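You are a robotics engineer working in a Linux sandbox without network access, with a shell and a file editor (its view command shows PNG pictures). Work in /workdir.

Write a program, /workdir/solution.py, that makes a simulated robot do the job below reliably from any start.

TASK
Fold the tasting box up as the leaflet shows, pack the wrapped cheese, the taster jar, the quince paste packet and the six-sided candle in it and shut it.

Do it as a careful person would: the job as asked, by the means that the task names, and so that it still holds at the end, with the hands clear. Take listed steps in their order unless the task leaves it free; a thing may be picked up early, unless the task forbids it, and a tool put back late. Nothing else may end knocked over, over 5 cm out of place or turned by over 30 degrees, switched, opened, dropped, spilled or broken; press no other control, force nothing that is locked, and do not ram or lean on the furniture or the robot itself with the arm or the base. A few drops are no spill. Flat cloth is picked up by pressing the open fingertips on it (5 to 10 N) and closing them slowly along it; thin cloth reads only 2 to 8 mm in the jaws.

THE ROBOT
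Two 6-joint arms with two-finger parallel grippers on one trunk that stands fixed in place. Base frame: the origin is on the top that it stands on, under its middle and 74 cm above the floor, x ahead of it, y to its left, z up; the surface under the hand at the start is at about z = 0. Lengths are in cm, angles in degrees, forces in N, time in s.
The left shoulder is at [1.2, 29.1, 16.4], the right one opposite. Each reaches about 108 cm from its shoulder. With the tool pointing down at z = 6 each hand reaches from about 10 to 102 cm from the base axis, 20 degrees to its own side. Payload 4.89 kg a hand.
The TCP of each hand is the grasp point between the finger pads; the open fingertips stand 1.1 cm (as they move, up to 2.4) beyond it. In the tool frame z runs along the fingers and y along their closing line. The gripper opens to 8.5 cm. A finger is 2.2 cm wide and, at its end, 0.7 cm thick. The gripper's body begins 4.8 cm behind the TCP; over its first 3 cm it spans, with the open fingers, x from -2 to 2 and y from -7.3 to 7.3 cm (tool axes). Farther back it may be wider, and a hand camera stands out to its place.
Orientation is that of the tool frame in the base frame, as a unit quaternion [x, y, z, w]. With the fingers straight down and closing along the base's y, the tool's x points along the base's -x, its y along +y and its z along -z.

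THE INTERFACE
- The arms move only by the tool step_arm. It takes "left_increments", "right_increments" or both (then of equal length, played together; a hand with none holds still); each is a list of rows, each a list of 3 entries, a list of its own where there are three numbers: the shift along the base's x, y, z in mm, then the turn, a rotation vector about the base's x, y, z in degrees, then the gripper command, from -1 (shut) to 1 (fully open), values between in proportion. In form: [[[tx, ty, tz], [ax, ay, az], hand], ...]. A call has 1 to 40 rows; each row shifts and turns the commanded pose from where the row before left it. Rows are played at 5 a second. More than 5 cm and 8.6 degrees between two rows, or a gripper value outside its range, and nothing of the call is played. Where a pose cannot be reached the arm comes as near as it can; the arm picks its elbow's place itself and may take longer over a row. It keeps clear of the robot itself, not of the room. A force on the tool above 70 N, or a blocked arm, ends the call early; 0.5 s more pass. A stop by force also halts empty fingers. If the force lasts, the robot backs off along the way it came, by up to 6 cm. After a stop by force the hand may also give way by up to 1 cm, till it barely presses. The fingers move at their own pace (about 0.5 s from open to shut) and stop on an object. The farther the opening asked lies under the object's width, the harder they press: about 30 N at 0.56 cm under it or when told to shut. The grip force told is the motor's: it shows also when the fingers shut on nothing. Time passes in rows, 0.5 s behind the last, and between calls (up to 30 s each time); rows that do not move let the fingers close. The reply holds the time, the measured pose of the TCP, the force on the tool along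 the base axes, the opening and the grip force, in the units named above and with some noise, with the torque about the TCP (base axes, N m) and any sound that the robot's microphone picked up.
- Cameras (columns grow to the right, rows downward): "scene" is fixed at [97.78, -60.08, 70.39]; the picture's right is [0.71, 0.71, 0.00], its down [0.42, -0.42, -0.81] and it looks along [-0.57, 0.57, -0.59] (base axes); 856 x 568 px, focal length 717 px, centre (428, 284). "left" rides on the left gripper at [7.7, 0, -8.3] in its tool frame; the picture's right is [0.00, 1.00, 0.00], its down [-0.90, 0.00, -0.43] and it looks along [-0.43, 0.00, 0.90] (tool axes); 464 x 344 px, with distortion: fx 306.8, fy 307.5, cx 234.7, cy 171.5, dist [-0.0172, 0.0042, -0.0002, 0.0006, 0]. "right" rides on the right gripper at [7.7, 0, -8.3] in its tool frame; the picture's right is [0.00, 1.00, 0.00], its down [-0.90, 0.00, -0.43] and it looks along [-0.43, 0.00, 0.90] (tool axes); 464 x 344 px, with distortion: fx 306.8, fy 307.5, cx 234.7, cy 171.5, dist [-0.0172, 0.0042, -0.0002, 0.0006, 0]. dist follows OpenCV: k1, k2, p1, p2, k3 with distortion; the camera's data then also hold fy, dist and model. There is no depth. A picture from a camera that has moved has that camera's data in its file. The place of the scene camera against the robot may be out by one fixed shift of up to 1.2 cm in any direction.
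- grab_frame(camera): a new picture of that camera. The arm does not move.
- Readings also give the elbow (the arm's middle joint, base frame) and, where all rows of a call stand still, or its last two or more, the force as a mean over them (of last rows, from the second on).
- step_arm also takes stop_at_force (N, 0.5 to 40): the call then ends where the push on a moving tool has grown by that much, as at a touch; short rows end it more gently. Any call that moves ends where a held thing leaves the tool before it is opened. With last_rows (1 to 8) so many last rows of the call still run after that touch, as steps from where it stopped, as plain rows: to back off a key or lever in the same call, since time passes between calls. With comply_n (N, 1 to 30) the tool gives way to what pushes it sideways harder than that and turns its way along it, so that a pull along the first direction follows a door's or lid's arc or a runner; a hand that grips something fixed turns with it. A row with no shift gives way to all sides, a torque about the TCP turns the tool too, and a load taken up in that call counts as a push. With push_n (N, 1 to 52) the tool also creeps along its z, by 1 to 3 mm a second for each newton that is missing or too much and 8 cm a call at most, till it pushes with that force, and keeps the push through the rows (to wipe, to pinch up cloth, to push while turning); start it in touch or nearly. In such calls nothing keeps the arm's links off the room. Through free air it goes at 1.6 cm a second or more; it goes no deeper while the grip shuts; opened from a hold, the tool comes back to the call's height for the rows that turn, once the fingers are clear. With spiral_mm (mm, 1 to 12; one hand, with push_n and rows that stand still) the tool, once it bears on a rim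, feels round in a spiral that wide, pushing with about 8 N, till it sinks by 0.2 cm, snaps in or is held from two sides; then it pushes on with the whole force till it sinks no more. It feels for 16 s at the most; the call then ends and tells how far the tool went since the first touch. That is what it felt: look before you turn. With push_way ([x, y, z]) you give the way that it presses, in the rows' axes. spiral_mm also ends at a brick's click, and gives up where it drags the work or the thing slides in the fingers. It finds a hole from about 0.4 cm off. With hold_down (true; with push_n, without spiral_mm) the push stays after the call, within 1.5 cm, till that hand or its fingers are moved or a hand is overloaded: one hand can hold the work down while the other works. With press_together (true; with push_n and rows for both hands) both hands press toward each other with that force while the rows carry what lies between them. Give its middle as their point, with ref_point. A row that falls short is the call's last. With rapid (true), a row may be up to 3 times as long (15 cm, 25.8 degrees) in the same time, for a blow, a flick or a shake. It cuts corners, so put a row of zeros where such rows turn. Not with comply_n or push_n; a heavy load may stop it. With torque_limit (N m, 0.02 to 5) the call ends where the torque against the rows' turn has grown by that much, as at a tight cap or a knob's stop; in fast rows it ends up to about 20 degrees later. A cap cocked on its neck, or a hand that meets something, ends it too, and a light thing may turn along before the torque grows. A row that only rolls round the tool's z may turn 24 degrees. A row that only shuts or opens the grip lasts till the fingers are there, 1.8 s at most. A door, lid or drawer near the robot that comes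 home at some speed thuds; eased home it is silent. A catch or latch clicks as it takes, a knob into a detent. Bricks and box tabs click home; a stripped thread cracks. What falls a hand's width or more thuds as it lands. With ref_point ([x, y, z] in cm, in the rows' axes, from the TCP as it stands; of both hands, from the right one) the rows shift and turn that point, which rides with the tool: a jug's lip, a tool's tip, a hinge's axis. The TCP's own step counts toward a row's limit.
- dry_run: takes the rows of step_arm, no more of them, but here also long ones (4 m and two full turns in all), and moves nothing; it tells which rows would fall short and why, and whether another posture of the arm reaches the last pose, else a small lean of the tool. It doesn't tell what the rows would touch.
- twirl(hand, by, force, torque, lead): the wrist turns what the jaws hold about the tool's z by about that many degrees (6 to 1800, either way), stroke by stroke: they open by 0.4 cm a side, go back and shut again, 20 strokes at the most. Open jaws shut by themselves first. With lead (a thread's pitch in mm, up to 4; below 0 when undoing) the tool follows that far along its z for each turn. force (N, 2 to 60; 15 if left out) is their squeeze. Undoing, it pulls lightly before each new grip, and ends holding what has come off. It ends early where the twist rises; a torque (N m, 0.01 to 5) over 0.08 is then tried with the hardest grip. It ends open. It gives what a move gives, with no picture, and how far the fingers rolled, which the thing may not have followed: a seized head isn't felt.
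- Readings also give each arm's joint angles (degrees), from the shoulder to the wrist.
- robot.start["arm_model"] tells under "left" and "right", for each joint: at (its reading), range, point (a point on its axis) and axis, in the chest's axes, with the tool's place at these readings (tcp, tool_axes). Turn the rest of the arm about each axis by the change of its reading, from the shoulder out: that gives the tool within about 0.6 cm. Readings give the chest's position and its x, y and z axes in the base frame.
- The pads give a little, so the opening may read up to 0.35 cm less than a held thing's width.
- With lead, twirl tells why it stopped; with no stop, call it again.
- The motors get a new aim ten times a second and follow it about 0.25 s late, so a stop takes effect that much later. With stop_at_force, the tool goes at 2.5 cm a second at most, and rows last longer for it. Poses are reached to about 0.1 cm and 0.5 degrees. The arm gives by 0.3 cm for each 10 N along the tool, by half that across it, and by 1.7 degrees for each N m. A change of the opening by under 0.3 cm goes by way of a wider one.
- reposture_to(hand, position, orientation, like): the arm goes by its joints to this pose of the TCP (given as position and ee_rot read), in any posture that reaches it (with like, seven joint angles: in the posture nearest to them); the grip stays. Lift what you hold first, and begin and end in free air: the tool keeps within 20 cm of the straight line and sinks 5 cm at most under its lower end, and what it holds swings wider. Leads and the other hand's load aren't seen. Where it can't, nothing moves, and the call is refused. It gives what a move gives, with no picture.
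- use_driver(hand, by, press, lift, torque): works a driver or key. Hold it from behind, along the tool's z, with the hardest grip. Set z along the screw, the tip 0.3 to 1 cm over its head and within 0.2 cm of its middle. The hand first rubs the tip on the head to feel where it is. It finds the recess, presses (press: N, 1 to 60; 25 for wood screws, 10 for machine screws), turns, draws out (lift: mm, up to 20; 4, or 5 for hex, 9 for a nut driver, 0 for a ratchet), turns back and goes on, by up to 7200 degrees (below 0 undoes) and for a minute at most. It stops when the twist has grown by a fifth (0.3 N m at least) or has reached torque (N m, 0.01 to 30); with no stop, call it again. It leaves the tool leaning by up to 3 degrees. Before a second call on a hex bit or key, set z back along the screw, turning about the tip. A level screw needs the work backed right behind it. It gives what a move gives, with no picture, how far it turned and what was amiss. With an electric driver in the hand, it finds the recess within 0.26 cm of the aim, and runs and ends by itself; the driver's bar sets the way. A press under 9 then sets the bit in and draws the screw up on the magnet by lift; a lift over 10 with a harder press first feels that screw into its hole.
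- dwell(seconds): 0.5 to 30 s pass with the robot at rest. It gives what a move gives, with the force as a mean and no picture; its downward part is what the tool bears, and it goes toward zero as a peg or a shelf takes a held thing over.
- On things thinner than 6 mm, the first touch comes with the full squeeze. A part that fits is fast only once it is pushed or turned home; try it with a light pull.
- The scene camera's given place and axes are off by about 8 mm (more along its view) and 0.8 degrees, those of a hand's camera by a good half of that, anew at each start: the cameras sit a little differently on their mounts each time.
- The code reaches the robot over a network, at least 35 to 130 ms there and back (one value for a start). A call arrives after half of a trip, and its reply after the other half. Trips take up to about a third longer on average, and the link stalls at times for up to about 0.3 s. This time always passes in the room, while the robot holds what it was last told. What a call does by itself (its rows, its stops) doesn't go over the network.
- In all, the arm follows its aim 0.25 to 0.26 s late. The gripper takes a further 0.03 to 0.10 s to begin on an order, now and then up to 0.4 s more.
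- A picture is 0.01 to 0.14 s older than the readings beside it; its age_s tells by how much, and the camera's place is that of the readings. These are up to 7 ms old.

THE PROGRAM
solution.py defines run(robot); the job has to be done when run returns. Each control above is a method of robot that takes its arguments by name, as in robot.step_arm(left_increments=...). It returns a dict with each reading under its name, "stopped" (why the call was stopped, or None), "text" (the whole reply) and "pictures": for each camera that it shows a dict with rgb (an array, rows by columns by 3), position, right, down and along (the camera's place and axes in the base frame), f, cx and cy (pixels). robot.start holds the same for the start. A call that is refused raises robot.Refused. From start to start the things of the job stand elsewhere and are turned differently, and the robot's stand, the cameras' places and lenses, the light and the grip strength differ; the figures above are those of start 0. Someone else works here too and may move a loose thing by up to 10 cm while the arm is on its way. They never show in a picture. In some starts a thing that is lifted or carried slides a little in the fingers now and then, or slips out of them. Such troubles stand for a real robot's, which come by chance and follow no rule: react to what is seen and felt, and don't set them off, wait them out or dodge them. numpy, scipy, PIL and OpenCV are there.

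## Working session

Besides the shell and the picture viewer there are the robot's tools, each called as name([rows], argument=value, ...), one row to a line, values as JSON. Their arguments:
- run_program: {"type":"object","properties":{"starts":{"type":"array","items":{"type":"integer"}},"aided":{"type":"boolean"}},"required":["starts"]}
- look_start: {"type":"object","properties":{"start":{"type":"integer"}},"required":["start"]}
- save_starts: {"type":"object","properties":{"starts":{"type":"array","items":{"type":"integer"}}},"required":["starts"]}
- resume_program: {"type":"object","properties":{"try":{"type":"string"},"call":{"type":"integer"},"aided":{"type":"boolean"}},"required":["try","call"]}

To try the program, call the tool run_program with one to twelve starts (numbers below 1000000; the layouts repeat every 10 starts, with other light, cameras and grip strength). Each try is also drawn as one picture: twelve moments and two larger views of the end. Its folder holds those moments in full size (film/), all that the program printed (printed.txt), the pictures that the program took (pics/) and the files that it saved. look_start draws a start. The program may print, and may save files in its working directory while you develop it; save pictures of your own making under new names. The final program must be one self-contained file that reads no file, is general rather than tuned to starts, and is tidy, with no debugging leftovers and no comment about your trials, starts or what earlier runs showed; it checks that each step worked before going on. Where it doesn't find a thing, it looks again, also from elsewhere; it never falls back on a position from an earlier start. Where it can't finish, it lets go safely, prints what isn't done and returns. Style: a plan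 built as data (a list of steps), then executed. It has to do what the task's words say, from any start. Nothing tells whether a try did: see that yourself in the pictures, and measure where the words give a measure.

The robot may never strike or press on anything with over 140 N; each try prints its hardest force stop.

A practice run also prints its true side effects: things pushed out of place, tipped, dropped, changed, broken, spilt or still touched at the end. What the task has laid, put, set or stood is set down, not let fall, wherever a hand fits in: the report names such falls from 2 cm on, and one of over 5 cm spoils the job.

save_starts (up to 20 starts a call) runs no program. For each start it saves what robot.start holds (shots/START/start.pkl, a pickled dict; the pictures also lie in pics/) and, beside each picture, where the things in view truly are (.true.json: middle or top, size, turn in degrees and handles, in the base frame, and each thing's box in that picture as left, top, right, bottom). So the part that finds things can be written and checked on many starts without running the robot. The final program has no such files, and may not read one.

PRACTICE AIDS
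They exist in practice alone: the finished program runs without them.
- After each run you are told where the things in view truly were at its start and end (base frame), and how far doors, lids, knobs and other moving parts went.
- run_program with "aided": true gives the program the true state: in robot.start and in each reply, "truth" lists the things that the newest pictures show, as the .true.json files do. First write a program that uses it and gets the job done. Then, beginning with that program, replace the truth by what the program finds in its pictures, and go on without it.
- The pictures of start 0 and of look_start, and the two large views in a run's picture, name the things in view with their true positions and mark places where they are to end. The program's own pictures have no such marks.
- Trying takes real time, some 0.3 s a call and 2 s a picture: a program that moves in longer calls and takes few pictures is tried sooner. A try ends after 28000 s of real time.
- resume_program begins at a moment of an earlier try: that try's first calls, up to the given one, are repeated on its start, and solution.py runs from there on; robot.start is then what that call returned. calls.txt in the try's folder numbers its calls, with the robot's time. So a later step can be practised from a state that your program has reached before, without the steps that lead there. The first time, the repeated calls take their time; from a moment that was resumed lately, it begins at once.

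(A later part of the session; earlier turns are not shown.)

```bash
cd /workdir && cat src/d_sight.py
```

```text
# ---------------------------------------------------------------- seeing

CAMERAS = (*HANDS, 'scene')


def ramp(value, low, high):
    return np.clip((value - low) / (high - low), 0, 1)


def tints(rgb):
    """Red against green and green against blue, free of brightness."""
    log = np.log(rgb + 6)
    return log[..., 0] - log[..., 1], log[..., 1] - log[..., 2]


def like_card(rgb):
    a, b = tints(rgb)
    return ramp(a, .03, .11) * ramp(a, .62, .48) * ramp(b, .1, .2) * ramp(b, .85, .65)


def like_table(rgb):
    a, b = tints(rgb)
    return ramp(a, -.14, -.24) * ramp(b, .22, .14) * ramp(b, -.3, -.2)


def like_background(rgb):
    a, b = tints(rgb)
    return ramp(a + np.minimum(b, 0), -.04, -.14)


def like_paper(rgb):
    a, b = tints(rgb)
    return ramp(a, -.14, -.06) * ramp(a, .2, .12) * ramp(b, -.14, -.05) * ramp(b, .32, .2) * ramp(rgb[..., 1], 45, 70)


def like_red(rgb):
    a, b = tints(rgb)
    return ramp(a - b, .1, .35) * ramp(a, .15, .3)


def like_yellow(rgb):
    a, b = tints(rgb)
    return ramp(a, -.12, -.02) * ramp(b, .2, .35) * ramp(b - 1.5 * a, .08, .26) * ramp(rgb[..., 0], 45, 85)


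def like_thing(rgb):
    return 1 - like_background(rgb)


LOOKS = {'white': like_paper, 'red': like_red, 'yellow': like_yellow}


class View:
    """A picture, its camera and the robot's own parts that hide something in it."""

    def __init__(self, camera, picture, poses, fixes):
        self.camera, self.fixes = camera, fixes
        self.rgb = picture['rgb'].astype(np.float32)
        self.position = np.array(picture['position'], float)
        self.axes = np.column_stack([picture[name] for name in ('right', 'down', 'along')])
        self.focal = np.array([picture['f'], picture.get('fy', picture['f'])])
        self.centre = np.array([picture['cx'], picture['cy']])
        self.dist = picture.get('dist', np.zeros(5))
        coarse = np.dstack(np.meshgrid(*(np.arange(2, n + 2, 4) for n in self.rgb.shape[1::-1])))
        self.rays = np.dstack([(coarse - self.centre) / self.focal, np.ones(coarse.shape[:2])]) @ self.axes.T
        self.depth = first_hit(self.position, self.rays, robot_balls(poses, camera))

    @property
    def eye(self):
        return self.position + self.axes @ self.fixes[self.camera][:3]

    def project(self, points):
        """Pixels of points, and whether they lie in the picture."""
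        axes = self.axes @ Rotation.from_rotvec(self.fixes[self.camera][3:], degrees=True).as_matrix()
        d = (points - self.eye) @ axes
        x, y = np.clip(np.moveaxis(d[..., :2] / np.maximum(d[..., 2:], .1), -1, 0), -1.5, 1.5)
        k1, k2, p1, p2, k3 = self.dist
        r = x * x + y * y
        s = 1 + r * (k1 + r * (k2 + r * k3))
        pixels = self.centre + self.focal * np.stack([x * s + 2 * p1 * x * y + p2 * (r + 2 * x * x),
                                                      y * s + 2 * p2 * x * y + p1 * (r + 2 * y * y)], -1)
        return pixels, (d[..., 2] > 3) & ((pixels > 4) & (pixels < np.array(self.rgb.shape[1::-1]) - 5)).all(-1)

    def colours(self, pixels):
        return np.stack([map_coordinates(self.rgb[..., c], [pixels[..., 1], pixels[..., 0]], order=1, mode='nearest')
                         for c in range(3)], -1)

    def shows(self, points):
        """Pixels of points, and whether nothing of the robot is in the way."""
        pixels, seen = self.project(points)
        column, row = (pixels[seen] // 4).astype(int).T
        seen[seen] = self.depth[row, column] > np.linalg.norm(points[seen] - self.eye, axis=-1)
        return pixels, seen


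def robot_balls(poses, camera):
    """The balls (x, y, z, radius) of the robot that may be in a camera's way."""
    parts = [MAST]
    for hand, pose in poses.items():
        some = np.column_stack([arm_balls(hand, [pose])[0], RADII])
        parts.append(np.vstack([some[LINKS], some[-8:]]) if hand == camera else some)
    return np.vstack(parts)


def first_hit(eye, rays, parts):
    """How far each ray goes from the eye before it meets one of the balls."""
    middles = parts[:, :3] - eye
    along = rays / np.linalg.norm(rays, axis=-1, keepdims=True) @ middles.T
    hit = (dot(middles, middles) - along ** 2 < (parts[:, 3] + .2) ** 2) & (along > 0)
    return np.where(hit, along, np.inf).min(-1)


def border(outline, spacing=.7):
    """Points along a convex outline, each with its outward normal."""
    outline, found = np.asarray(outline, float), []
    for a, b in zip(outline, np.roll(outline, -1, 0)):
        normal = unit([b[1] - a[1], a[0] - b[0]])
        normal *= np.sign(normal @ (a - outline.mean(0)))
        n = max(1, round(np.linalg.norm(b - a) / spacing))
        found += [[*(a + (b - a) * (k + .5) / n), 0, *normal, 0] for k in range(n)]
    return np.array(found)


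BORDERS = [border(panel.outline) for panel in PANELS.values()]
EDGE_PANEL = np.repeat(np.arange(len(PANELS)), [len(some) for some in BORDERS])
EDGE_POINT, EDGE_NORMAL = np.split(np.vstack(BORDERS), 2, 1)
EDGE_POINT[(EDGE_POINT[:, 1] < -20.7) & (np.abs(np.abs(EDGE_POINT[:, 0]) - 5) < 1.7), 1] -= .28      # the tabs
BLOOM = .45                                 # pixels by which bright card spreads over the dark table


def carried(frames, panels, points):
    """Points of the flat blank, each taken along by its panel."""
    R, t = (np.array([frames[name][i] for name in PANELS])[panels] for i in (0, 1))
    return (R @ points[..., None])[..., 0] + t


def silhouette(frames, eye):
    """The box's outline as an eye sees it: panels, points of the blank, and points just outside of them."""
    at = carried(frames, EDGE_PANEL, EDGE_POINT)
    up, out = (carried(frames, EDGE_PANEL, EDGE_POINT + d) - at for d in (UP, EDGE_NORMAL))
    ray = at + up * CARD / 2 - eye
    upper = (dot(up, ray) < 0) != (dot(out, ray) < 0)
    at = at + up * CARD * upper[:, None]
    away = np.cross(np.cross(up, out), ray)
    away *= np.sign(dot(away, out + up * np.where(upper, 1, -1)[:, None]))[:, None]
    away /= np.linalg.norm(away, axis=1, keepdims=True)
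    free = np.ones(len(at), bool)
    for name, edge in zip(PANELS, BORDERS):
        R, t = frames[name]
        origin, rays = (eye - t) @ R, (at + .2 * away - eye) @ R
        hit = origin + rays * ((CARD / 2 - origin[2]) / rays[:, 2:])
        free &= (hit @ edge[:, 3:].T - dot(edge[:, :3], edge[:, 3:])).max(1) > .12
    return EDGE_PANEL[free], (EDGE_POINT + UP * CARD * upper[:, None])[free], (at + away / 2)[free]


def find_edges(view, frames, reach):
    """Where the picture has the box's outline, looking `reach` cm to both sides of the expected one."""
    panels, points, beside = silhouette(frames, view.eye)
    at = carried(frames, panels, points)
    pixels, seen = view.shows(at)
    panels, points, at, beside, pixels = (a[seen] for a in (panels, points, at, beside, pixels))
    normals = view.project(beside)[0] - pixels
    scale = 2 * np.linalg.norm(normals, axis=1, keepdims=True)
    normals *= 2 / scale
    far = int(np.clip(reach * scale.max(initial=0), 2, 40))
    s = np.arange(-far - 4, far + 5)
    colours = view.colours(pixels[:, None] + s[:, None] * normals[:, None])
    card, back, s = like_card(colours), like_background(colours), s[4:-4]
    fit = np.minimum(card[:, :-8] + card[:, 1:-7] + card[:, 2:-6], back[:, 6:-2] + back[:, 7:-1] + back[:, 8:]) / 3
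    step = colours[:, 3:-5, 0] - colours[:, 5:-3, 0]
    fit = (fit > .6) * (np.abs(s) <= reach * scale + 2) * np.maximum(step, 0) / (1 + np.abs(s) / (reach * scale + 2))
    found, pixels = fit.max(1) > 6, pixels + s[fit.argmax(1), None] * normals
    colours = view.colours(pixels[:, None] + np.arange(-3.5, 3.6, .5)[:, None] * normals[:, None])
    warmth = colours @ [1, -.6, -.2]
    inner, outer = warmth[:, :3].mean(1, keepdims=True), warmth[:, -3:].mean(1, keepdims=True)
    offset = ((warmth[:, 3:-3] - outer) / np.maximum(inner - outer, 1)).sum(1) / 2 - 2.25
    found &= np.abs(offset) < 1.5
    return [a[found] for a in (panels, points, pixels + (offset[:, None] - BLOOM) * normals, normals, scale[:, 0])], len(found)


Fit = namedtuple('Fit', 'place angles doubt share count')
MOUNT_ERROR = {'left': [.3] * 3 + [.35] * 3, 'right': [.3] * 3 + [.35] * 3, 'scene': [.6] * 3 + [.6] * 3}


def fit_box(views, place, angles, loose, reaches=(1.2, .6, .3), cameras=()):
    """Fits the box's place, the `loose` angles (name: spread) and the `cameras`' mounts to the outline in views."""
    fixes = views[0].fixes
    prior = np.concatenate([place, [angles.get(name, 0) for name in loose], np.zeros(6 * len(cameras))])
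    spread = np.concatenate([[3, 3, 10], list(loose.values())] + [MOUNT_ERROR[name] for name in cameras])
    x = np.concatenate([prior[:3 + len(loose)]] + [fixes[name] for name in cameras])

    def frames_of(x):
        fixes.update(zip(cameras, x[3 + len(loose):].reshape(-1, 6)))
        return panel_frames(x[:3], {**angles, **dict(zip(loose, x[3:]))})

    def misses(x):
        frames = frames_of(x)
        return np.concatenate([dot(view.project(carried(frames, panels, points))[0] - pixels, normals)
                               / np.hypot(1, .06 * scale) for view, (panels, points, pixels, normals, scale) in edges])

    for reach in reaches:
        edges, expected = zip(*(find_edges(view, frames_of(x), reach) for view in views))
        edges = list(zip(views, edges))
        for width in (1 + 5 * reach, .5 + 3 * reach, .5 + reach):
            miss = misses(x)
            slope = np.column_stack([(misses(x + d) - miss) / .01 for d in .01 * np.eye(len(x))])
            weighed = slope.T / (1 + (miss / width) ** 2) ** 2 / 3
            spreads = np.linalg.inv(weighed @ slope + np.diag(spread ** -2.))
            x = x - spreads @ (weighed @ miss + (x - prior) / spread ** 2)
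    good = int((np.abs(misses(x)) < 1.5).sum())
    doubt = np.sqrt(np.diag(spreads))
    return Fit(x[:3], {**angles, **dict(zip(loose, x[3:]))}, dict(zip(['x', 'y', 'yaw', *loose], doubt)),
               good / max(1, sum(expected)), good)


def card_evidence(view, inside):
    """The picture at a quarter of its size: 1 for card over the table, -1 for bare table, else 0."""
    rgb = cv2.resize(view.rgb, view.depth.shape[::-1], interpolation=cv2.INTER_AREA)
    ground = view.position - view.rays * view.position[2] / np.minimum(view.rays[..., 2:], -.01)
    return (like_card(rgb) * (inside(ground) > 1.5) - like_table(rgb)) * np.isinf(view.depth)


def search_box(views, inside, place, angles, loose, unsure, wide):
    """Shifts the box and bends its `loose` panels till they cover the card in the views.

    The `unsure` panels may stand at any angle; a `wide` search begins from several places.
    """
    evidence = [card_evidence(view, inside) for view in views]
    prior = np.array([*place, *(angles.get(name, 0) for name in loose)], float)
    spread = np.array([3 + 9 * wide, 3 + 9 * wide, 10, *(40 if name in unsure else size for name, size in loose.items())])
    least = np.array([-65 if 'ear' in name else -8 for name in loose])
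    cuts, axes = np.cumsum([len(some) for some in BORDERS])[:-1], np.diag([1, 1, 2] + [5] * len(loose))

    def merit(x):
        frames = panel_frames(x[:3], {**angles, **dict(zip(loose, x[3:]))})
        points, total = carried(frames, EDGE_PANEL, EDGE_POINT + UP * CARD / 2), 0
        for view, chart in zip(views, evidence):
            mask = np.zeros(chart.shape, np.uint8)
            for outline in np.split(np.int32(view.project(points)[0] * 4 - 6), cuts):
                cv2.fillPoly(mask, [outline], 1, shift=4)
            total += chart[mask > 0].sum()
        astray = np.maximum(least - x[3:], 0).sum() + np.maximum(x[3:] - 115, 0).sum()
        return total - 8 * (((x - prior) / spread) ** 2).sum() - 200 * astray

    def climb(x):
        best = merit(x)
        for size in (4, 2, 1, .5):
            moves = [sign * size * axis for axis in axes for sign in (1, -1)]
            moves += [k * axes[3 + list(loose).index(name)] for name in unsure for k in range(-27, 16, 3) if size > 1]
            for _ in range(6):
                before = best
                for move in moves:
                    if (tried := merit(x + move)) > best:
                        best, x = tried, x + move
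                if best == before:
                    break
        return best, list(x)

    flat = prior * [1, 1, 1, *(name not in unsure for name in loose)]
    shifts = [np.array([x, y, 0]) @ axes[:3] for x, y in product(range(-24, 25, 6), repeat=2) if wide]
    starts = [start for x in (prior, flat) for start in sorted((x + shift for shift in shifts), key=merit)[-2:]]
    x = np.array(max(map(climb, [prior, *starts]))[1])
    return x[:3], {**angles, **dict(zip(loose, x[3:]))}


def plan_view(views, like, z, xs, ys):
    """A level plane as the views show it: 1 where it looks alike, -1 where not, 0 where it is not seen."""
    points = np.dstack([*np.meshgrid(xs, ys, indexing='ij'), np.full((len(xs), len(ys)), z)])
    total, weight = np.zeros(points.shape[:2]), np.full(points.shape[:2], .02)
    for view in views:
        pixels, seen = view.shows(points)
        near = (50 / np.linalg.norm(points[seen] - view.eye, axis=-1)) ** 2
        total[seen] += near * (2 * like(view.colours(pixels[seen])) - 1)
        weight[seen] += near
    return total / weight


def match(views, pattern, area, cell, yaws, allowed):
    """The best place in an area (x0, x1, y0, y1) for a pattern: layers of look, height, points and weight."""
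    half = int(max(np.linalg.norm(points, axis=1).max() for _, _, points, _ in pattern) / cell) + 2
    xs, ys = (np.arange(a - half * cell, b + (half + 1) * cell, cell) for a, b in (area[:2], area[2:]))
    planes = {key: plan_view(views, *key, xs, ys) for key in {layer[:2] for layer in pattern}}
    spots = np.dstack(np.meshgrid(xs[half:-half], ys[half:-half], indexing='ij'))
    barred = 9 * ~allowed(spots)
    best = -np.inf, None
    for yaw in yaws:
        score = 0
        for like, z, points, weight in pattern:
            kernel = np.zeros((2 * half + 1,) * 2)
            np.add.at(kernel, tuple(np.rint(points @ turn(yaw)[:2, :2].T / cell).astype(int).T + half), weight / len(points))
            score = score + cv2.filter2D(planes[like, z], -1, kernel)[half:-half, half:-half]
        score = score - barred
        if score.max() > best[0]:
            best = score.max(), np.array([*spots[score >= score.max()][0], yaw])
    return best


def band(outlines, low, high, cell):
    """Points that lie from `low` to `high` outside of some convex outlines (under 0: inside)."""
    corners = np.vstack(outlines)
    points = np.dstack(np.meshgrid(*(np.arange(a - high, b + high, cell) for a, b in
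                                     zip(corners.min(0), corners.max(0))))).reshape(-1, 2)
    edges = [border(outline, 99) for outline in outlines]
    out = np.min([(points @ e[:, 3:5].T - dot(e[:, :3], e[:, 3:])).max(1) for e in edges], 0)
    return points[(out >= low) & (out <= high)]


def box_pattern(angles):
    lying = [corners[:, :2] for corners in panel_corners(angles).values() if corners[:, 2].max() < 2.5]
    return [(like_card, .2, band(lying, -99, .1, 1), .6), (like_card, .2, band(lying, .6, 3.5, 1), -.4)]


def leaflet_pattern():
    half, across = BOARD_WIDTH / 2, np.arange(-20.5, 21)
    pattern = [(like_table, 0, np.array([(x, BOARD_EDGE[1] - y) for x in across for y in (1, 2)]), .15)]
    for up in (1, 8, 15, 22, 28.5):
        _, y, z = BOARD_EDGE + BOARD_UP * up
        pattern += [(like_paper, z, np.array([(x, y) for x in across]), .11),
                    (like_paper, z, np.array([(s * (half + x), y) for s in (1, -1) for x in (1, 2, 3)]), -.04)]
    _, y, z = BOARD_EDGE + BOARD_UP * (BOARD_LENGTH + 2)
    return pattern + [(like_paper, z, np.array([(x, y) for x in across]), -.1)]


def thing_pattern(thing, cell, shape=1.):
    """The colours of a thing's top and, with the weight `shape`, its outline against the table."""
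    outline, middle, rim = [thing.outline], LOOKS[thing.middle], LOOKS[thing.rim]
    return [(like_thing, thing.height / 2, band(outline, -9, -.1, cell), .3 * shape),
            (like_thing, thing.height / 2, band(outline, .2, 1.1, cell), -.4 * shape),
            (middle, thing.height, band(outline, -9, -1, cell), .35),
            (rim, thing.height - .3, band(outline, -.45, -.05, cell), .35),
            (rim, thing.height * .7, band(outline, .3, 1.1, cell), -.3)]


def best_run(values):
    """The stretch of some values that has the largest sum."""
    sums = np.cumsum(values)
    high = (sums - np.minimum.accumulate(sums)).argmax()
    return slice(sums[:high + 1].argmin() + 1, high + 1)


def find_table(views):
    """The table's top as the rectangle that holds the most of its colour: its place and half sizes."""
    line = np.arange(-220, 221) / 2
    seen, found = plan_view(views, like_table, 0, line, line), []
    for yaw in np.arange(-45, 45, .5):
        chart = cv2.warpAffine(np.maximum(seen, seen / 4), cv2.getRotationMatrix2D((220, 220), -yaw, 1), seen.shape)
        rows = best_run(np.maximum(chart, 0).sum(1) - 20)
        for _ in range(2):
            columns = best_run(chart[rows].sum(0))
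            rows = best_run(chart[:, columns].sum(1))
        ends = line[[[run.start, run.stop - 1] for run in (rows, columns)]]
        found.append((chart[rows, columns].sum(), yaw, ends))
    _, yaw, ends = max(found)
    return np.array([*turn(yaw)[:2, :2] @ ends.mean(1), yaw]), np.ptp(ends, axis=1) / 2 + .7
```

```bash
cd /workdir && cat src/a_geometry.py src/b_motion.py src/c_box.py
```

```text
"""Folds the tasting box as its leaflet shows, packs the four things in it and shuts it."""
import re
from collections import namedtuple
from contextlib import contextmanager, suppress
from itertools import compress, product

import cv2
import numpy as np
from scipy.ndimage import map_coordinates
from scipy.sparse.csgraph import dijkstra
from scipy.spatial.transform import Rotation

# ---------------------------------------------------------------- geometry (cm, degrees)

HANDS = ('left', 'right')
X, Y, UP = np.eye(3)
OPEN, FINGER = 8.5, 2.2                      # the widest opening and a finger's width
NOWHERE = (0, 0, 0)                          # the place at which a thing's own frame is the base frame

Pose = namedtuple('Pose', 'p R w')          # TCP, tool axes, opening


def sind(a):
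    return np.sin(np.radians(a))


def cosd(a):
    return np.cos(np.radians(a))


def unit(v):
    return np.asarray(v, float) / np.linalg.norm(v)


def wrap(a):
    return (a + 180) % 360 - 180


def other(hand):
    return HANDS[hand == 'left']


def steps(a, b, size):
    """Values from a to b, both included, at most `size` apart."""
    return np.linspace(a, b, max(1, int(np.ceil(abs(b - a) / size))) + 1)


def best_index(values):
    return np.unravel_index(values.argmax(), values.shape)


def turn(yaw):
    """Rotation matrices about the vertical."""
    c, s, o = cosd(yaw), sind(yaw), np.zeros_like(yaw, float)
    return np.stack([np.stack(row, -1) for row in ((c, -s, o), (s, c, o), (o, o, o + 1))], -2)


def put(place, points):
    """Points of a thing's own frame in the base frame; a place is (x, y, yaw)."""
    return np.asarray(points, float) @ turn(place[2]).T + [place[0], place[1], 0]


def take(place, points):
    """Points of the base frame in a thing's own frame."""
    return (np.asarray(points, float) - [place[0], place[1], 0]) @ turn(place[2])


def tool(along, camera):
    """Tool axes with the fingers pointing `along` and the camera towards `camera`."""
    z = unit(along)
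    x = unit(np.asarray(camera, float) - z * (z @ camera))
    return np.column_stack([x, np.cross(z, x), z])


def tip_length(w):
    """How far the fingertips stand beyond the TCP at an opening."""
    return np.sqrt(32.5 - (w / 2 - .6) ** 2) - 3.29


def tip_pose(tip, along, camera, w=0.):
    """The pose that has the middle between the fingertips at `tip`."""
    R = tool(along, camera)
    return Pose(np.asarray(tip, float) - tip_length(w) * R[:, 2], R, w)


def heading(azimuth):
    return np.array([cosd(azimuth), sind(azimuth), 0])


def leaning(tip, lean, azimuth, roll=0., w=0.):
    """A hand that leans towards an azimuth; its camera is `roll` degrees on from that side."""
    along = -UP * cosd(lean) - heading(azimuth) * sind(lean)
    return tip_pose(tip, along, cosd(roll) * heading(azimuth) + sind(roll) * heading(azimuth + 90), w)


def placed(place, pose):
    return Pose(put(place, pose.p), turn(place[2]) @ pose.R, pose.w)


def moved(pose, shift=0., w=None):
    return Pose(pose.p + shift, pose.R, pose.w if w is None else w)


# ---------------------------------------------------------------- the arms

SHOULDER = np.array([6, 42, 16.39])
MIRROR = {'left': np.array([1., 1, 1]), 'right': np.array([1., -1, 1])}
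JOINT_RANGE = np.array([[-170, 170], [-95, 112], [15, 164], [-66, 273], [12, 168], [-175, 175]], float)
UPPER, FORE, OFFSET, WRIST, REACH = 42.5, 39.2, 13.4, 10., 24.2


def dot(a, b):
    return (a * b).sum(-1)


def arm_plane(q1):
    o = np.zeros_like(q1)
    return np.stack([cosd(q1), -sind(q1), o], -1), np.stack([sind(q1), cosd(q1), o], -1)


def joints(hand, p, R):
    """Joint angles for tool poses (any leading shape); out of reach the elbow is straight, or they are NaN."""
    z, x = R[..., 2] * MIRROR[hand], R[..., 0] * MIRROR[hand]
    wrist = p * MIRROR[hand] - REACH * z - SHOULDER
    with np.errstate(invalid='ignore', divide='ignore'):
        q1 = -np.degrees(np.arctan2(wrist[..., 1], wrist[..., 0])
                         + np.arcsin(OFFSET / np.hypot(wrist[..., 0], wrist[..., 1])))
        e, n = arm_plane(q1)
        q5 = np.degrees(np.arccos(-dot(z, n)))
        a = np.degrees(np.arctan2(-dot(z, e), -z[..., 2]))
        u = cosd(a)[..., None] * e - sind(a)[..., None] * UP
        r, h = dot(wrist - WRIST * u, e), wrist[..., 2] - WRIST * u[..., 2]
    q3 = np.degrees(np.arccos(np.clip((r * r + h * h - UPPER ** 2 - FORE ** 2) / (2 * UPPER * FORE), -1, 1)))
    q2 = np.degrees(np.arctan2(r, h) - np.arctan2(FORE * sind(q3), UPPER + FORE * cosd(q3)))
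    q6 = np.degrees(np.arctan2(dot(np.cross(u, x), z), -dot(u, x)))
    return np.stack([wrap(q1), q2, q3, (q2 + q3 - a + 66) % 360 - 66, q5, q6], -1)


def skeleton(q):
    """The left arm's sideways axis, elbow, wrist point, wrist axis and tool axes z and x."""
    c = [q[..., i, None] for i in range(6)]
    e, n = arm_plane(q[..., 0])
    elbow = SHOULDER + UPPER * (sind(c[1]) * e + cosd(c[1]) * UP)
    wrist = elbow + FORE * (sind(c[1] + c[2]) * e + cosd(c[1] + c[2]) * UP)
    a = c[1] + c[2] - c[3]
    u = cosd(a) * e - sind(a) * UP
    z = -sind(c[4]) * (sind(a) * e + cosd(a) * UP) - cosd(c[4]) * n
    return n, elbow, wrist, u, z, np.cross(z, u) * sind(c[5]) - u * cosd(c[5])


def tool_at(hand, q):
    n, _, wrist, u, z, x = skeleton(q)
    z, x = z * MIRROR[hand], x * MIRROR[hand]
    return (wrist - OFFSET * n + WRIST * u) * MIRROR[hand] + REACH * z, np.stack([x, np.cross(z, x), z], -1)


# The arm as balls: first the links from the shoulder out, then the gripper, last the fingers.
LINK_RADII = [7, 6.5] + [6.3] * 2 + [5.2] * 6 + [5.8] * 3 + [4.2] * 7 + [4.4] * 6
GRIPPER = np.array([[0, 0, -26.5, 4.2], [0, 0, -21.5, 4.3], [0, 0, -16.5, 4.1], [0, 0, -12, 3.9], [0, 0, -8, 3.7],
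                    [8.2, 0, -9.5, 2.6], [5, 0, -11, 1.8], [-4.2, 1.2, -9.8, 2.1], [-4.2, -1.2, -9.8, 2.1]])
RADII = np.array(LINK_RADII + list(GRIPPER[:, 3]) + [1.9, 1.6, 1.1, 1.1] * 2)
BERTH = RADII + np.pad([0, .5, 1, 1.3, 1, 1, 1.3, 2, 3, 4, .5, 1.5, 4.2] + [.5] * 7 + [2, 1.5, 1.5, .5, .3], (0, 18))    # kept by the controller
ROOT, OUTER, LINKS, HAND = slice(0, 8), slice(20, None), slice(0, len(LINK_RADII)), slice(len(LINK_RADII), None)
FINGERS = np.isin(np.arange(len(RADII)), len(RADII) - np.array([1, 2, 5, 6]))


def hand_balls(tcp, x, z, w):
    y, w = np.cross(z, x), np.asarray(w, float)[..., None]
    tip = tip_length(w)
    finger = ((4.5 + .13 * w, -5.8), (1.9 + .38 * w, tip - 5.6), (w / 2 + .2, tip - 2.8), (w / 2 + .1, tip - .9))
    return np.stack([tcp + a * x + b * y + c * z for a, b, c, _ in GRIPPER]
                    + [tcp + s * b * y + c * z for s in (1, -1) for b, c in finger], -2)


def balls(hand, q, w):
    """Middles of the arm's balls for joint angles (..., 6) and openings (...)."""
    n, elbow, wrist, u, z, x = skeleton(q)
    top = SHOULDER + 0 * n
    links = ([top - 11 * UP, top + UP, top - 8 * n, top - 15.5 * n]
             + [top + (elbow - top) * t - 13.8 * n for t in np.arange(1, 7) / 7]
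             + [elbow - d * n for d in (2, 8, 14.5)]
             + [elbow + (wrist - elbow) * t - .7 * n for t in np.arange(1, 8) / 8]
             + [wrist - d * n for d in (-1.5, 3.5, 8.5)]
             + [wrist - OFFSET * n + d * u for d in (-1.5, 2.5, 6.5)])
    tcp = wrist - OFFSET * n + WRIST * u + REACH * z
    return np.concatenate([np.stack(links, -2), hand_balls(tcp, x, z, w)], -2) * MIRROR[hand]


def arm_balls(hand, poses):
    """The balls of an arm in each of some poses."""
    p, R, w = map(np.array, zip(*poses))
    return balls(hand, joints(hand, p, R), w)


def gap(a, ra, b, rb):
    """The least distance between two sets of balls."""
    d2 = dot(a, a)[..., :, None] + dot(b, b)[..., None, :] - 2 * a @ np.swapaxes(b, -1, -2)
    return (np.sqrt(np.maximum(d2, 0)) - ra[:, None] - rb).min((-1, -2))


def apart(a, b):
    """How far the balls of two arms are from where the controller stops them."""
    return gap(a, BERTH, b, BERTH) + .5


MAST = np.array([[0, 0, 2.5, 6.2], [5, 0, 10.5, 3.8], [0, 0, 10.5, 4], [-6, 0, 10.5, 3.8]]
                + [[-.2 * (z - 13), 0, z, 3.2] for z in range(15, 90, 5)])


# ---------------------------------------------------------------- moving the arms

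class Trouble(Exception):
    """A step did not go as planned."""


class OutOfReach(Trouble):
    """The controller did not let an arm go all the way."""


class NoWay(Trouble):
    """No way through free air was found for an arm."""


class Arms:
    """Plays lists of poses and keeps track of what the arms were told and what they feel."""

    def __init__(self, robot):
        self.robot = robot
        self.last = robot.start
        self.heard = []
        self.aim = {hand: self.pose(hand) for hand in HANDS}

    def pose(self, hand):
        R = Rotation.from_quat(self.last[hand + '_ee_rot']).as_matrix()
        return Pose(np.array(self.last[hand + '_position']), R, min(OPEN, self.width(hand)))

    def width(self, hand):
        return max(0., self.last[hand + '_grip_width'])

    def force(self, hand):
        return np.array(self.last[hand + '_ft_force'])

    def settle(self, hand):
        """Takes the measured pose as the commanded one; true in free air and after a stop."""
        self.aim[hand] = moved(self.pose(hand), w=self.aim[hand].w)

    def rows(self, hand, way, speed):
        """The rows along a way, each with the pose that it ends at."""
        rows, a = [], self.aim[hand]
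        for b in way:
            shift = b.p - a.p
            spin = Rotation.from_matrix(b.R @ a.R.T).as_rotvec(degrees=True)
            n = max(1, int(np.ceil(max(np.linalg.norm(shift) / speed, np.linalg.norm(spin) / 8))))
            row = [list(shift * 10 / n), list(spin / n), float(np.clip(2 * b.w / OPEN - 1, -1, 1))]
            rows += [(row, b)] * n
            a = b
        return rows

    def play(self, ways, speed=3., still=1, **options):
        """Moves along {hand: poses}; tells whether a touch that was asked for ended the move."""
        rows = {hand: self.rows(hand, way, speed) for hand, way in ways.items()}
        count = max(map(len, rows.values())) + still
        for some in rows.values():
            some += [([[0, 0, 0], [0, 0, 0], some[-1][0][2]], some[-1][1])] * (count - len(some))
        for first in range(0, count, 40):
            part = {hand + '_increments': [row for row, _ in some[first:first + 40]] for hand, some in rows.items()}
            self.last = self.robot.step_arm(**part, **options)
            self.heard += re.findall(r'\w+', ' '.join(re.findall(r'heard: (.*)', self.last['text'])))
            stop = self.last['stopped']
            short = re.search(r'row \d+: ([^;]*); short by ([\d.]+) cm and ([\d.]+) degrees', self.last['text'])
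            if short and not stop and max(float(short[2]), float(short[3]) / 6) > .45:
                self.aim.update({hand: moved(self.pose(hand), w=some[min(count, first + 40) - 1][1].w) for hand, some in rows.items()})
                raise OutOfReach(short[1])
            if not stop:
                continue
            row = re.search(r'row (\d+)', stop)
            done = min(count, first + (int(row.group(1)) if row else 1)) - 1
            for hand, some in rows.items():
                self.aim[hand] = moved(self.pose(hand), w=some[done][1].w)
            if 'as much as was asked' in stop:
                return True
            if 'left the tool' not in stop:
                raise Trouble(stop)
            rest = {hand: list({id(pose): pose for _, pose in some[done:]}.values()) for hand, some in rows.items()}
            return self.play(rest, speed, still, **options)
        self.aim.update({hand: way[-1] for hand, way in ways.items()})
        return False

    def go(self, hand, *way, **options):
        return self.play({hand: list(way)}, **options)

    def shift(self, hand, by, w=None, **options):
        return self.go(hand, moved(self.aim[hand], by, w), **options)

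    def touch(self, hand, by, force=3):
        return self.shift(hand, by, speed=.2, still=0, stop_at_force=force)

    def press(self, hand, direction, force, **options):
        self.shift(hand, 0, still=5, push_n=force, push_way=list(direction), **options)

    def back_off(self, hand, by, w=None):
        """Leaves a contact, in which the commanded pose may have crept."""
        self.shift(hand, by, w, still=2)
        self.settle(hand)


# ---------------------------------------------------------------- the box, the leaflet and the things

# The box's frame has its origin under the middle of the base and y towards the lid.
RIGHT, LEFT, BACK, FRONT = 1, -1, 1, -1
SIDE_NAME, END_NAME = {RIGHT: 'right', LEFT: 'left'}, {BACK: 'back', FRONT: 'front'}
CARD, WALL, LID, FLAP, WING = .3, 5.3, 18.29, 4.4, 4.5
SIDE_X, EAR_Y, FRONT_Y, BACK_Y, WING_X = 9.12, 9.3, -9.7, 9.65, 8.7
LID_Y = BACK_Y + WALL
FLAP_Y = LID_Y + LID

Panel = namedtuple('Panel', 'parent at out outline')       # the crease's place and the way from it to the panel


def both_sides(*half):
    return list(half) + [(-x, y) for x, y in reversed(half)]


PANELS = {
    'base': Panel(None, (0, BACK_Y), (0, -1), both_sides((9.16, -9.8), (9.16, BACK_Y))),
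    'front wall': Panel('base', (0, FRONT_Y), (0, -1), both_sides((9.26, -15), (9.26, FRONT_Y))),
    'wall top': Panel('front wall', (0, -15), (0, -1), both_sides((8.9, -15.62), (8.9, -15))),
    'inner wall': Panel('wall top', (0, -15.62), (0, -1), both_sides((8.6, -20.8), (8.9, -15.62))),
    'back wall': Panel('base', (0, BACK_Y), (0, 1), both_sides((9.16, BACK_Y), (9.16, LID_Y))),
    'lid': Panel('back wall', (0, LID_Y), (0, 1), both_sides((WING_X, LID_Y), (WING_X, FLAP_Y))),
    'flap': Panel('lid', (0, FLAP_Y), (0, 1), both_sides((8.25, FLAP_Y), (7.05, 37.68))),
}
for side, word in SIDE_NAME.items():
    PANELS[f'{word} side'] = Panel('base', (side * SIDE_X, 0), (side, 0), np.array(
        [(SIDE_X, -EAR_Y), (14.48, -EAR_Y), (14.48, EAR_Y), (SIDE_X, EAR_Y)]) * (side, 1))
    PANELS[f'{word} wing'] = Panel('lid', (side * WING_X, 0), (side, 0), np.array(
        [(WING_X, 15.3), (10, 15.85), (11.2, 17), (12.4, 18.8), (13.25, 20.6), (13.25, 30.75), (WING_X, 32.55)]) * (side, 1))
    for end, which in END_NAME.items():
        PANELS[f'{word} {which} ear'] = Panel(f'{word} side', (0, end * EAR_Y), (0, end), np.array(
            [(9.32, EAR_Y), (14.26, EAR_Y), (14.26, 13.3), (13.3, 15.27), (9.32, 15.27)]) * (side, end))


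def panel_frames(place, angles):
    """For each panel the rotation and shift from the flat blank to the base frame."""
    frames = {None: (turn(place[2]), put(place, [0, 0, 0]))}
    for name, panel in PANELS.items():
        R, t = frames[panel.parent]
        x, y = panel.out
        K, a = np.array([[0, 0, -x], [0, 0, -y], [x, y, 0]]), angles.get(name, 0)
        bend, at = np.eye(3) + sind(a) * K + (1 - cosd(a)) * K @ K, np.array([*panel.at, CARD / 2])
        frames[name] = R @ bend, t + R @ (at - bend @ at)
    return frames


def panel_corners(angles):
    """The corners of each panel in the box's frame."""
    frames = panel_frames((0, 0, 0), angles)
    return {name: np.asarray(panel.outline) @ frames[name][0][:, :2].T + frames[name][1] for name, panel in PANELS.items()}


def box_slabs(place, angles):
    """The panels as slabs: middle, axes and half sizes."""
    frames, slabs = panel_frames(place, angles), []
    for name, panel in PANELS.items():
        (R, t), low, high = frames[name], np.min(panel.outline, 0), np.max(panel.outline, 0)
        slabs.append((R @ [*(low + high) / 2, CARD / 2] + t, R, np.array([*(high - low) / 2, CARD / 2])))
    return slabs


def slab_gap(points, slabs):
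    """The distance from each point to the nearest slab."""
    least = np.full(points.shape[:-1], 99. ** 2)
    for middle, R, half in slabs:
        beyond = np.maximum(np.abs((points - middle) @ R) - half, 0)
        least = np.minimum(least, np.einsum('...i,...i', beyond, beyond))
    return np.sqrt(least)


# The leaflet's frame has its origin under the middle of its foot and y towards its back.
BOARD_WIDTH, BOARD_LENGTH, BOARD_SLOPE, FOOT = 42., 30.4, 60., 19.3
BOARD_EDGE, BOARD_UP = -FOOT / 2 * Y, np.array([0, cosd(BOARD_SLOPE), sind(BOARD_SLOPE)])
LEAFLET_FOOT = np.array(both_sides((BOARD_WIDTH / 2, -FOOT / 2), (BOARD_WIDTH / 2, FOOT / 2)))
LEAFLET_GRIPS = [tip_pose(BOARD_EDGE + BOARD_UP * (BOARD_LENGTH - 3), side * sind(swing) - BOARD_UP * cosd(swing), side, OPEN)
                 for swing in (0, 20, 40) for side in (X, -X)]


def leaflet_slabs(place, lift=0.):
    """The board, with a margin, its foot and its prop."""
    R = turn(place[2])
    board = R @ np.column_stack([X, BOARD_UP, np.cross(X, BOARD_UP)])
    return [(put(place, BOARD_EDGE + BOARD_UP * BOARD_LENGTH / 2 + lift * UP), board,
             np.array([BOARD_WIDTH / 2, BOARD_LENGTH / 2, .3]) + .4),
            (put(place, lift * UP), R, np.array([BOARD_WIDTH / 2, FOOT / 2, .5])),
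            (put(place, [0, 3.4, 7 + lift]), R, np.array([1, 5, 7]))]


def polygon(corners, width):
    """A regular outline that is `width` across its flats, with a flat towards x."""
    a = (np.arange(corners) + .5) * 360 / corners
    return np.column_stack([cosd(a), sind(a)]) * width / 2 / cosd(180 / corners)


# Each thing is gripped across its own x; after `period` degrees it looks the same again.
Thing = namedtuple('Thing', 'outline height period middle rim')
THINGS = {
    'cheese': Thing(polygon(24, 5.2), 2.8, 15, 'white', 'white'),
    'jar': Thing(polygon(24, 4.8), 3.1, 15, 'white', 'yellow'),
    'quince paste': Thing(np.array(both_sides((2.2, -3.3), (2.2, 3.3))), 2.4, 180, 'red', 'red'),
    'candle': Thing(polygon(6, 4.3), 2.6, 60, 'yellow', 'yellow'),
}


def thing_slab(name, place):
    thing = THINGS[name]
    return put(place, [0, 0, thing.height / 2]), turn(place[2]), np.array([*thing.outline.max(0), thing.height / 2])


def grasp(name, lean=0, roll=0, spin=0):
    """The hand's pose on a thing, in the thing's frame; with a spin of 90 it grips the thing's length."""
    tip = 1.7 * UP - .8 * (UP * cosd(lean) + Y * sind(lean)) + .6 * sind(lean) * UP
    return placed((0, 0, spin), leaning(tip, lean, 90, roll, 2 * THINGS[name].outline[:, int(spin == 90)].max()))


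def all_grasps(name):
    return [grasp(name, *how) for how in product((0, 20, 35, 48), (0, 180), (0, 90)[:1 + (THINGS[name].period == 180)])]
```

```bash
cd /workdir && cat dev/mk.py dev/wrap.py dev/rec.py dev/ed.py dev/mocks.sh dev/why.py; ls dev; ls -d runs* tries* 2>/dev/null; ls
```

```text
"""mk.py [HELP=1] [UPTO=n] [TROUBLES=n] [from=runs/NNN_startK:step] -> solution.py with the dev wrapper; mk.py final -> plain."""
import sys,glob,pickle,numpy as np
src=''.join(open(f).read() for f in sorted(glob.glob('/workdir/src/*.py')))
if sys.argv[1:]==['final']: open('/workdir/solution.py','w').write(src); sys.exit()
o=dict(HELP='0',UPTO='99',TROUBLES='7',FIRST='0',STATE='None'); o.update(a.split('=',1) for a in sys.argv[1:])
if 'from' in o:
    d,i=o.pop('from').split(':'); r=[r for r in pickle.load(open(f'/workdir/runs/{d}/records.pkl','rb')) if r['kind']=='step' and r['i']==int(i)][0]
    np.set_printoptions(precision=5); o['STATE']=repr(r['state']).replace('array(','np.array('); o['FIRST']=i; print('resume at call',r['state']['n'])
extra=open(o.pop('extra')).read() if 'extra' in o else ''
open('/workdir/solution.py','w').write(src+open('/workdir/dev/wrap.py').read()+''.join(f'{k} = {v}\n' for k,v in o.items())+extra)


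# ================================================================ DEV WRAPPER
import pickle, time, traceback, inspect
np.set_printoptions(precision=2, suppress=True, linewidth=200)
TN = {'cheese': 'wrapped cheese', 'jar': 'taster jar', 'quince paste': 'quince paste packet', 'candle': 'six-sided candle'}
PN = {n: 'tasting box ' + n.replace('wing', 'lid wing').replace('flap', 'lid flap') for n in PANELS if n != 'base'}
AB = {n: ''.join(w[0] for w in n.split()) if ' ' in n else n for n in PANELS}
def fl(v, d=1): return '(' + ','.join(f'{x:.{d}f}' for x in v) + ')'
class Spy:
    def __init__(s, robot, n=0):
        s.r, s.start, s.Refused, s.n, s.grabs, s.T, s.job, s.old = robot, robot.start, robot.Refused, n, 0, {}, None, {}
        s.f = open('log.txt', 'w'); s.clock = robot.start.get('clock', 0); s.eat(robot.start)
    def log(s, *a): say(*a, file=s.f, flush=True)
    def eat(s, r):
        s.clock = r.get('clock', s.clock)
        for o in r.get('truth') or []: s.T[o['name']] = dict(o, n=s.n)
    def angles(s, age=1e9): return {n: s.T[t]['now'] for n, t in PN.items() if t in s.T and 'now' in s.T[t] and s.n - s.T[t]['n'] <= age}
    def place(s):
        b = s.T.get('tasting box')
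        if not b: return None
        A, B = [(0, 0)], [b['centre'][:2]]
        for n, at in (('front wall', (0, FRONT_Y)), ('back wall', (0, BACK_Y)), ('right side', (SIDE_X, 0)), ('left side', (-SIDE_X, 0))):
            if PN[n] in s.T and s.T[PN[n]]['n'] == b['n'] and 'pivot' in s.T[PN[n]]: A.append(at); B.append(s.T[PN[n]]['pivot'][:2])
        if len(A) < 3: return np.array([*b['centre'][:2], b['yaw']])
        A, B = np.array(A) @ [1, 1j], np.array(B) @ [1, 1j]; z = ((B - B.mean()) * np.conj(A - A.mean())).sum(); z /= abs(z); c = B.mean() - z * A.mean()
        return np.array([c.real, c.imag, np.degrees(np.angle(z))])
    def grab_frame(s, **k):
        r = s.r.grab_frame(**k); s.n += 1; s.grabs += 1; s.eat(r); return r
    def step_arm(s, **k):
        r = s.r.step_arm(**k); s.n += 1; s.eat(r); P = s.place(); P = np.zeros(3) if P is None else P
        who = [f'{f.function}' for f in inspect.stack(0)[1:8] if f.function not in ('play', 'go', 'shift', 'run', 'do', '<genexpr>')][:2]
        t = f'{s.n} {s.clock:.0f}s {"<".join(who)}'
        for h in HANDS:
            R = Rotation.from_quat(r[h + '_ee_rot']).as_matrix(); w = max(0, r[h + '_grip_width']); F = np.array(r[h + '_ft_force']) @ turn(P[2])
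            if h + '_increments' in k: t += f' {h[0].upper()}{len(k[h + "_increments"])} tip{fl(take(P, np.array(r[h + "_position"]) + tip_length(w) * R[:, 2]), 2)} w{w:.2f} F{fl(F, 0)}'
            elif np.abs(F).max() > 3: t += f' {h[0]}F{fl(F, 0)}'
        now = {n: round(a) for n, a in s.angles().items()}; now['at'] = fl(P); now['tilt'] = s.T.get('tasting box', {}).get('tilt')
        for n, tn in {**TN, 'leaflet': 'leaflet'}.items():
            if tn in s.T: now[n] = fl([*s.T[tn]['centre'], s.T[tn]['yaw']]) + (f'tilt{s.T[tn]["tilt"]}' if s.T[tn].get('tilt') else '')
        t += ' | ' + ' '.join(f'{AB.get(n, n)}={a}' for n, a in now.items() if s.old.get(n, 0) != a); s.old = now
        s.log(t, ('STOP ' + r['stopped'][:110]) if r['stopped'] else '', ' '.join(re.findall(r'heard: (.*)', r['text']) + re.findall(r'row \d+: [^;]*; short by [^;)]*', r['text'])))
        return r
class Dev(Job):
    records = []
    def look(s, *cameras):
        first = s.robot.grabs; views = Job.look(s, *cameras)
        for i, v in enumerate(views): v.tag = (first + i, v.camera, {h: tuple(s.arms.pose(h)) for h in HANDS})
        return views
    def state(s): 
        r = s.room
        return dict(n=s.robot.n, table=r.table, fence=r.fence, leaflet=r.leaflet, place=r.place, angles=dict(r.angles), things=dict(r.things), packed=dict(r.packed), leaflet_home=r.leaflet_home, locked=dict(r.locked), fixes=dict(s.fixes))
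    def record(s, kind, views, **k):
        s.records.append(dict(kind=kind, views=[v.tag for v in views], state=s.state(), T=dict(s.robot.T), true=(s.robot.place(), s.robot.angles()), **k))
        pickle.dump(s.records, open('records.pkl', 'wb'))
    def measure(s, views, unsure):
        s.record('measure', views, unsure=list(unsure)); t = time.process_time(); ok = Job.measure(s, views, unsure); S, r = s.robot, s.room
        P, A = S.place(), S.angles(3)
        if P is None: S.log('   SEE', ok, fl(r.place, 2), {AB[n]: round(a) for n, a in r.angles.items()}); return ok
        e = r.place - P; e[2] = wrap(e[2]); bad = {n: r.angles[n] - A[n] for n in r.angles if n in A and abs(r.angles[n] - A[n]) > 4}
        S.log(f'   SEE#{len(s.records) - 1}', ok, 'err', fl(e, 2), ' '.join(f'{AB[n]}:{r.angles[n]:.0f}/{A[n]:.0f}' for n in bad), f'base {r.angles.get("base", 0):.0f} cpu {time.process_time() - t:.1f}')
        if HELP and (not ok or np.abs(e * [1, 1, .3]).max() > .35 or any(abs(b) > 20 and n in unsure for n, b in bad.items())):
            S.log('   HELPED'); r.place = r.place - e; r.angles.update({n: A[n] for n in [*r.angles, *unsure] if n in A}); return True
        return ok
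    def find_thing(s, name, views, near=None):
        s.record('thing', views, name=name, near=near); ok = Job.find_thing(s, name, views, near); o = s.robot.T.get(TN[name])
        if o:
            P = np.array([*o['centre'][:2], o['yaw'] + 90 * (name == 'quince paste')]); p = THINGS[name].period; e = s.room.things.get(name, P + 99) - P; e[2] = (e[2] + p / 2) % p - p / 2
            s.robot.log(f'   THING#{len(s.records) - 1}', name, ok, 'err', fl(e, 2))
            if HELP and np.abs(e * [1, 1, .04 * (p > 15)]).max() > .5: s.robot.log('   HELPED'); s.room.things[name] = P; return True
        return ok
    def find_leaflet(s, views):
        s.record('leaflet', views); ok = Job.find_leaflet(s, views); L = s.room.leaflet
        s.robot.log('   LEAFLET', ok, L is not None and fl(L)); return ok
    def arrange(s, coming):
        s.tries += 1
        if s.tries > 4: raise KeyboardInterrupt
        t = time.process_time(); c = Job.arrange(s, coming); s.robot.log(f'   CHOICE {c.hand} {c.how} {c.score:.1f} cpu {time.process_time() - t:.0f}'); return c
    def retreat(s):
        s.robot.log('   RETREAT'); s.troubles = getattr(s, 'troubles', 0) + 1
        if s.troubles > TROUBLES: raise KeyboardInterrupt
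        Job.retreat(s)
    def do(s, coming):
        i = len(PLAN) - len(coming); s.robot.log(f'== {i} {coming[0].name} at call {s.robot.n}'); s.record('step', [], i=i)
        if i >= UPTO: raise KeyboardInterrupt
        s.tries = 0; return Job.do(s, coming)
    def survey(s):
        if not STATE: return Job.survey(s)
        for k, v in STATE.items():
            if k in vars(s.room): setattr(s.room, k, v)
        s.fixes.update(STATE['fixes']); s.room.set_leaflet(s.room.leaflet)
        if FIRST > 5: s.room.locked = dict(RollFront.leaves); s.room.angles.update(RollFront.leaves)
PlainJob, plain_run, say, SPIES = Job, run, print, []
def print(*a): say(*a); SPIES[0].log('   PRINT', *a)
def run(robot):
    S = Spy(robot, STATE['n'] if STATE else 0); angles = {}; SPIES.append(S)
    for step in PLAN: step.prepare(angles); angles = step.after
    job, coming = Dev(S), PLAN[FIRST:]
    try:
        job.survey()
        while coming and job.do(coming): del coming[0]
        if job.room.leaflet_home is not None and not coming: job.move_leaflet(job.room.leaflet_home)
    except KeyboardInterrupt: pass
    except Exception: S.log(traceback.format_exc()); print('EXC')
    S.log('LEFT', len(coming)); print('left', len(coming), 'clock', S.clock)
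"""Replays recorded looks: rec.py RUN idx... draws the fit (red) and the truth (green) into v/a.png."""
import sys,pickle,glob,time,os,json
os.environ['OMP_NUM_THREADS']=os.environ['OPENBLAS_NUM_THREADS']='1'
exec(compile(''.join(open(f).read() for f in sorted(glob.glob('/workdir/src/*.py'))),'/tmp/all.py','exec'))
np.set_printoptions(precision=2,suppress=True,linewidth=200)
TN = {'cheese': 'wrapped cheese', 'jar': 'taster jar', 'quince paste': 'quince paste packet', 'candle': 'six-sided candle'}
class R: pass
import functools
@functools.cache
def records(run): return pickle.load(open(f'/workdir/runs/{run}/records.pkl','rb'))
def replay(run,rec):
    files=[f for f in sorted(glob.glob(f'/workdir/runs/{run}/pics/*.png'),key=lambda f:int(os.path.basename(f).split('_')[0])) if not os.path.basename(f).startswith('000_')]
    files=files[-1-max(v[0] for r in records(run) for v in r['views']):]
    r=R(); r.start=pickle.load(open('/workdir/shots/0/start.pkl','rb')); j=Job(r); j.fixes.update(rec['state']['fixes'])
    for k,v in rec['state'].items():
        if k in vars(j.room): setattr(j.room,k,v.copy() if hasattr(v,'copy') else v)
    V=[]; j.room.locked=dict.fromkeys(j.room.locked,90)
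    for i,cam,poses in rec['views']:
        f=files[i]; assert cam in f,(f,cam); p=json.load(open(f[:-3]+'json')); p['rgb']=cv2.imread(f)[...,::-1]
        V.append(View(cam,p,{h:Pose(*v) for h,v in poses.items()},j.fixes))
    return j,V
def draw(v,models,size=(464,344)):
    I=v.rgb[...,::-1].astype('u1').copy(); c=None
    for place,angles,col in models:
        F=panel_frames(place,angles)
        for n,p in PANELS.items():
            P=np.column_stack([p.outline,np.full(len(p.outline),.15)])@F[n][0].T+F[n][1]; px,ok=v.project(P)
            if ok.any(): cv2.polylines(I,[(px*16).astype('i4')],True,col,1,cv2.LINE_AA,4)
        c=v.project(put(place,[[0,3,0]]))[0][0]
    if I.shape[1]>size[0]:
        x,y=(np.clip(c-np.array(size)/2,0,np.array(I.shape[1::-1])-size)).astype(int) if c is not None else (0,0); I=I[y:y+size[1],x:x+size[0]]
    return I
def sheet(L,n=3):
    L=L+[L[0]*0]*(-len(L)%n); cv2.imwrite('/workdir/v/a.png',np.vstack([np.hstack(L[i:i+n]) for i in range(0,len(L),n)]))
if __name__=='__main__':
    run=sys.argv[1]; recs=records(run); L=[]
    for i in map(int,sys.argv[2:]):
        rec=recs[i]; j,V=replay(run,rec); P,A=rec['true']
        if rec['kind']=='measure': print(i,j.measure(V,rec['unsure']),j.room.place-P,{n:(round(a),round(A.get(n,999))) for n,a in j.room.angles.items()})
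        L+=[draw(v,[(P,A,(0,255,0))]*('T' in os.environ)+[(j.room.place,j.room.angles,(0,0,255))]*('N' not in os.environ)) for v in V]
    sheet(L)
def sub(f,a,b,n=1):
    import glob
    f=glob.glob(f'/workdir/src/{f}*.py')[0] if '/' not in f else f
    s=open(f).read(); assert s.count(a)>=1,(f,a); open(f,'w').write(s.replace(a,b) if n==0 else s.replace(a,b,n))
def between(f,a,b,new):
    import glob
    f=glob.glob(f'/workdir/src/{f}*.py')[0] if '/' not in f else f
    s=open(f).read(); i=s.index(a); j=s.index(b,i+1) if b else len(s); open(f,'w').write(s[:i]+new+s[j:])
#!/bin/bash
# mocks.sh K...: two at a time -> /tmp/mock_K.txt
cd /workdir; echo "$@" | tr ' ' '\n' | xargs -P2 -I{} sh -c 'V=1 python3 dev/mock1.py {} > /tmp/mock_{}.txt 2>&1'
exec(open('/workdir/dev/mock1.py').read().split("if __name__")[0])
angles={}
for step in PLAN: step.prepare(angles); angles=step.after
def room(k,i,place=None):
    r=Room(); d=L[k]; r.set_table(*d['table']); r.set_leaflet(d['leaflet']); r.place,r.things=d['place'].copy() if place is None else np.array(place,float),dict(d['things']); r.angles=PLAN[i].before; return r
def parts(hand,poses,slabs):
    p,R,w=map(np.array,zip(*poses)); q=joints(hand,p,R); B=balls(hand,q,w)
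    d=dict(joint=np.minimum(q - JOINT_RANGE[:, 0], JOINT_RANGE[:, 1] - q)/3,table=(B[..., 2] - RADII)[..., 2:-8],mast=gap(B, RADII, MAST[:, :3], MAST[:, 3])[:,None],self=gap(B[..., OUTER, :], RADII[OUTER], B[..., ROOT, :], RADII[ROOT])[:,None],slab=(slab_gap(B, slabs) - RADII)[...,2:])
    if np.isnan(q).any(): return 'unreach'
    n=min(d,key=lambda n:d[n].min()); return f'{n}{tuple(map(int,np.unravel_index(d[n].argmin(),d[n].shape)))}={d[n].min():.1f}'
def why(r,i,things=()):
    st=PLAN[i]; here=r.place[None]; sl=r.slabs(things); print(st.name,'rests',r.inside(put(r.place,st.rests)).min().round(1),'sweep',st.sweep.gaps(here,r.fixed_circles()).min().round(1))
    for v in st.options:
        print(' ',v.how,end=': ')
        for h in HANDS:
            for p in v.parts: print(h[0],parts(h,[placed(r.place,x) for x in p.way],sl),'help',r.best_help(h,here,p,sl,st.tall,0,4)[0].round(1),end='; ')
        print()
def failed(k):
    r=Room(); v,i=pickle.load(open(f'/tmp/fail_{k}.pkl','rb')); vars(r).update(v); return r,i
def draw(r,marks=(),S=3,title=''):
    I=np.full((170*S,130*S,3),255,'u1')
    px=lambda P:np.int32(np.column_stack([(np.asarray(P)[:,0]+45)*S,(85-np.asarray(P)[:,1])*S]))
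    tb,hf=r.table; cv2.fillConvexPoly(I,px(put(tb,[[a*hf[0],b*hf[1],0] for a,b in((1,1),(1,-1),(-1,-1),(-1,1))])),(200,200,150))
    for x,y,q in FEET: cv2.circle(I,tuple(map(int,px([[x,y]])[0])),int(q*S),(60,60,60),-1)
    for lf,c in ((r.leaflet,(0,0,255)),):
        cv2.polylines(I,[px(put(lf,LEAFLET_FOOT@np.eye(3)[:2]))],True,(0,0,0),1); cv2.polylines(I,[px(put(lf,[[21,-9.6,0],[-21,-9.6,0]]))],False,c,2)
    for n,c in panel_corners(r.angles).items(): cv2.fillConvexPoly(I,px(put(r.place,c)),(110,160,200)); cv2.polylines(I,[px(put(r.place,c))],True,(40,60,90),1)
    for n,p in r.things.items(): cv2.fillConvexPoly(I,px(put(p,THINGS[n].outline@np.eye(3)[:2])),dict(c=(255,255,255),j=(0,120,200),q=(0,0,220))[n[0]] if n!='candle' else (0,220,240))
    for P,c,q in marks:
        for p in (px(P) if len(P) else []): cv2.circle(I,tuple(map(int,p)),q,c,1)
    cv2.putText(I,title,(3,14),0,.5,(0,0,0),1); return I
ang.py
bias.py
brief.py
d1.py
e1.py
e10.py
e11.py
e12.py
e13.py
e14.py
e15.py
e16.py
e17.py
e18.py
e19.py
e2.py
e20.py
e21.py
e22.py
e23.py
e24.py
e25.py
e26.py
e27.py
e28.py
e3.py
e30.py
e4.py
e5.py
e6.py
e7.py
e8.py
e9.py
ed.py
err.py
feas.py
feas2.py
feas3.py
geo.py
hv.py
k1.py
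k2.py
k3.py
kin.py
lay.py
layouts.pkl
lf.py
lf2.py
lg.sh
mk.py
mock0.py
mock1.py
mocks.sh
mont.py
mos.py
ms.py
ops.py
ov.py
rec.py
rect.py
s1.py
spk.py
t1.py
t2.py
t3.py
t4.py
t5.py
t6.py
t7.py
t8.py
t9.py
top.py
vt.py
why.py
wrap.py
xlib.py
runs
dev
pics
runs
shots
solution.py
src
start0
v
```

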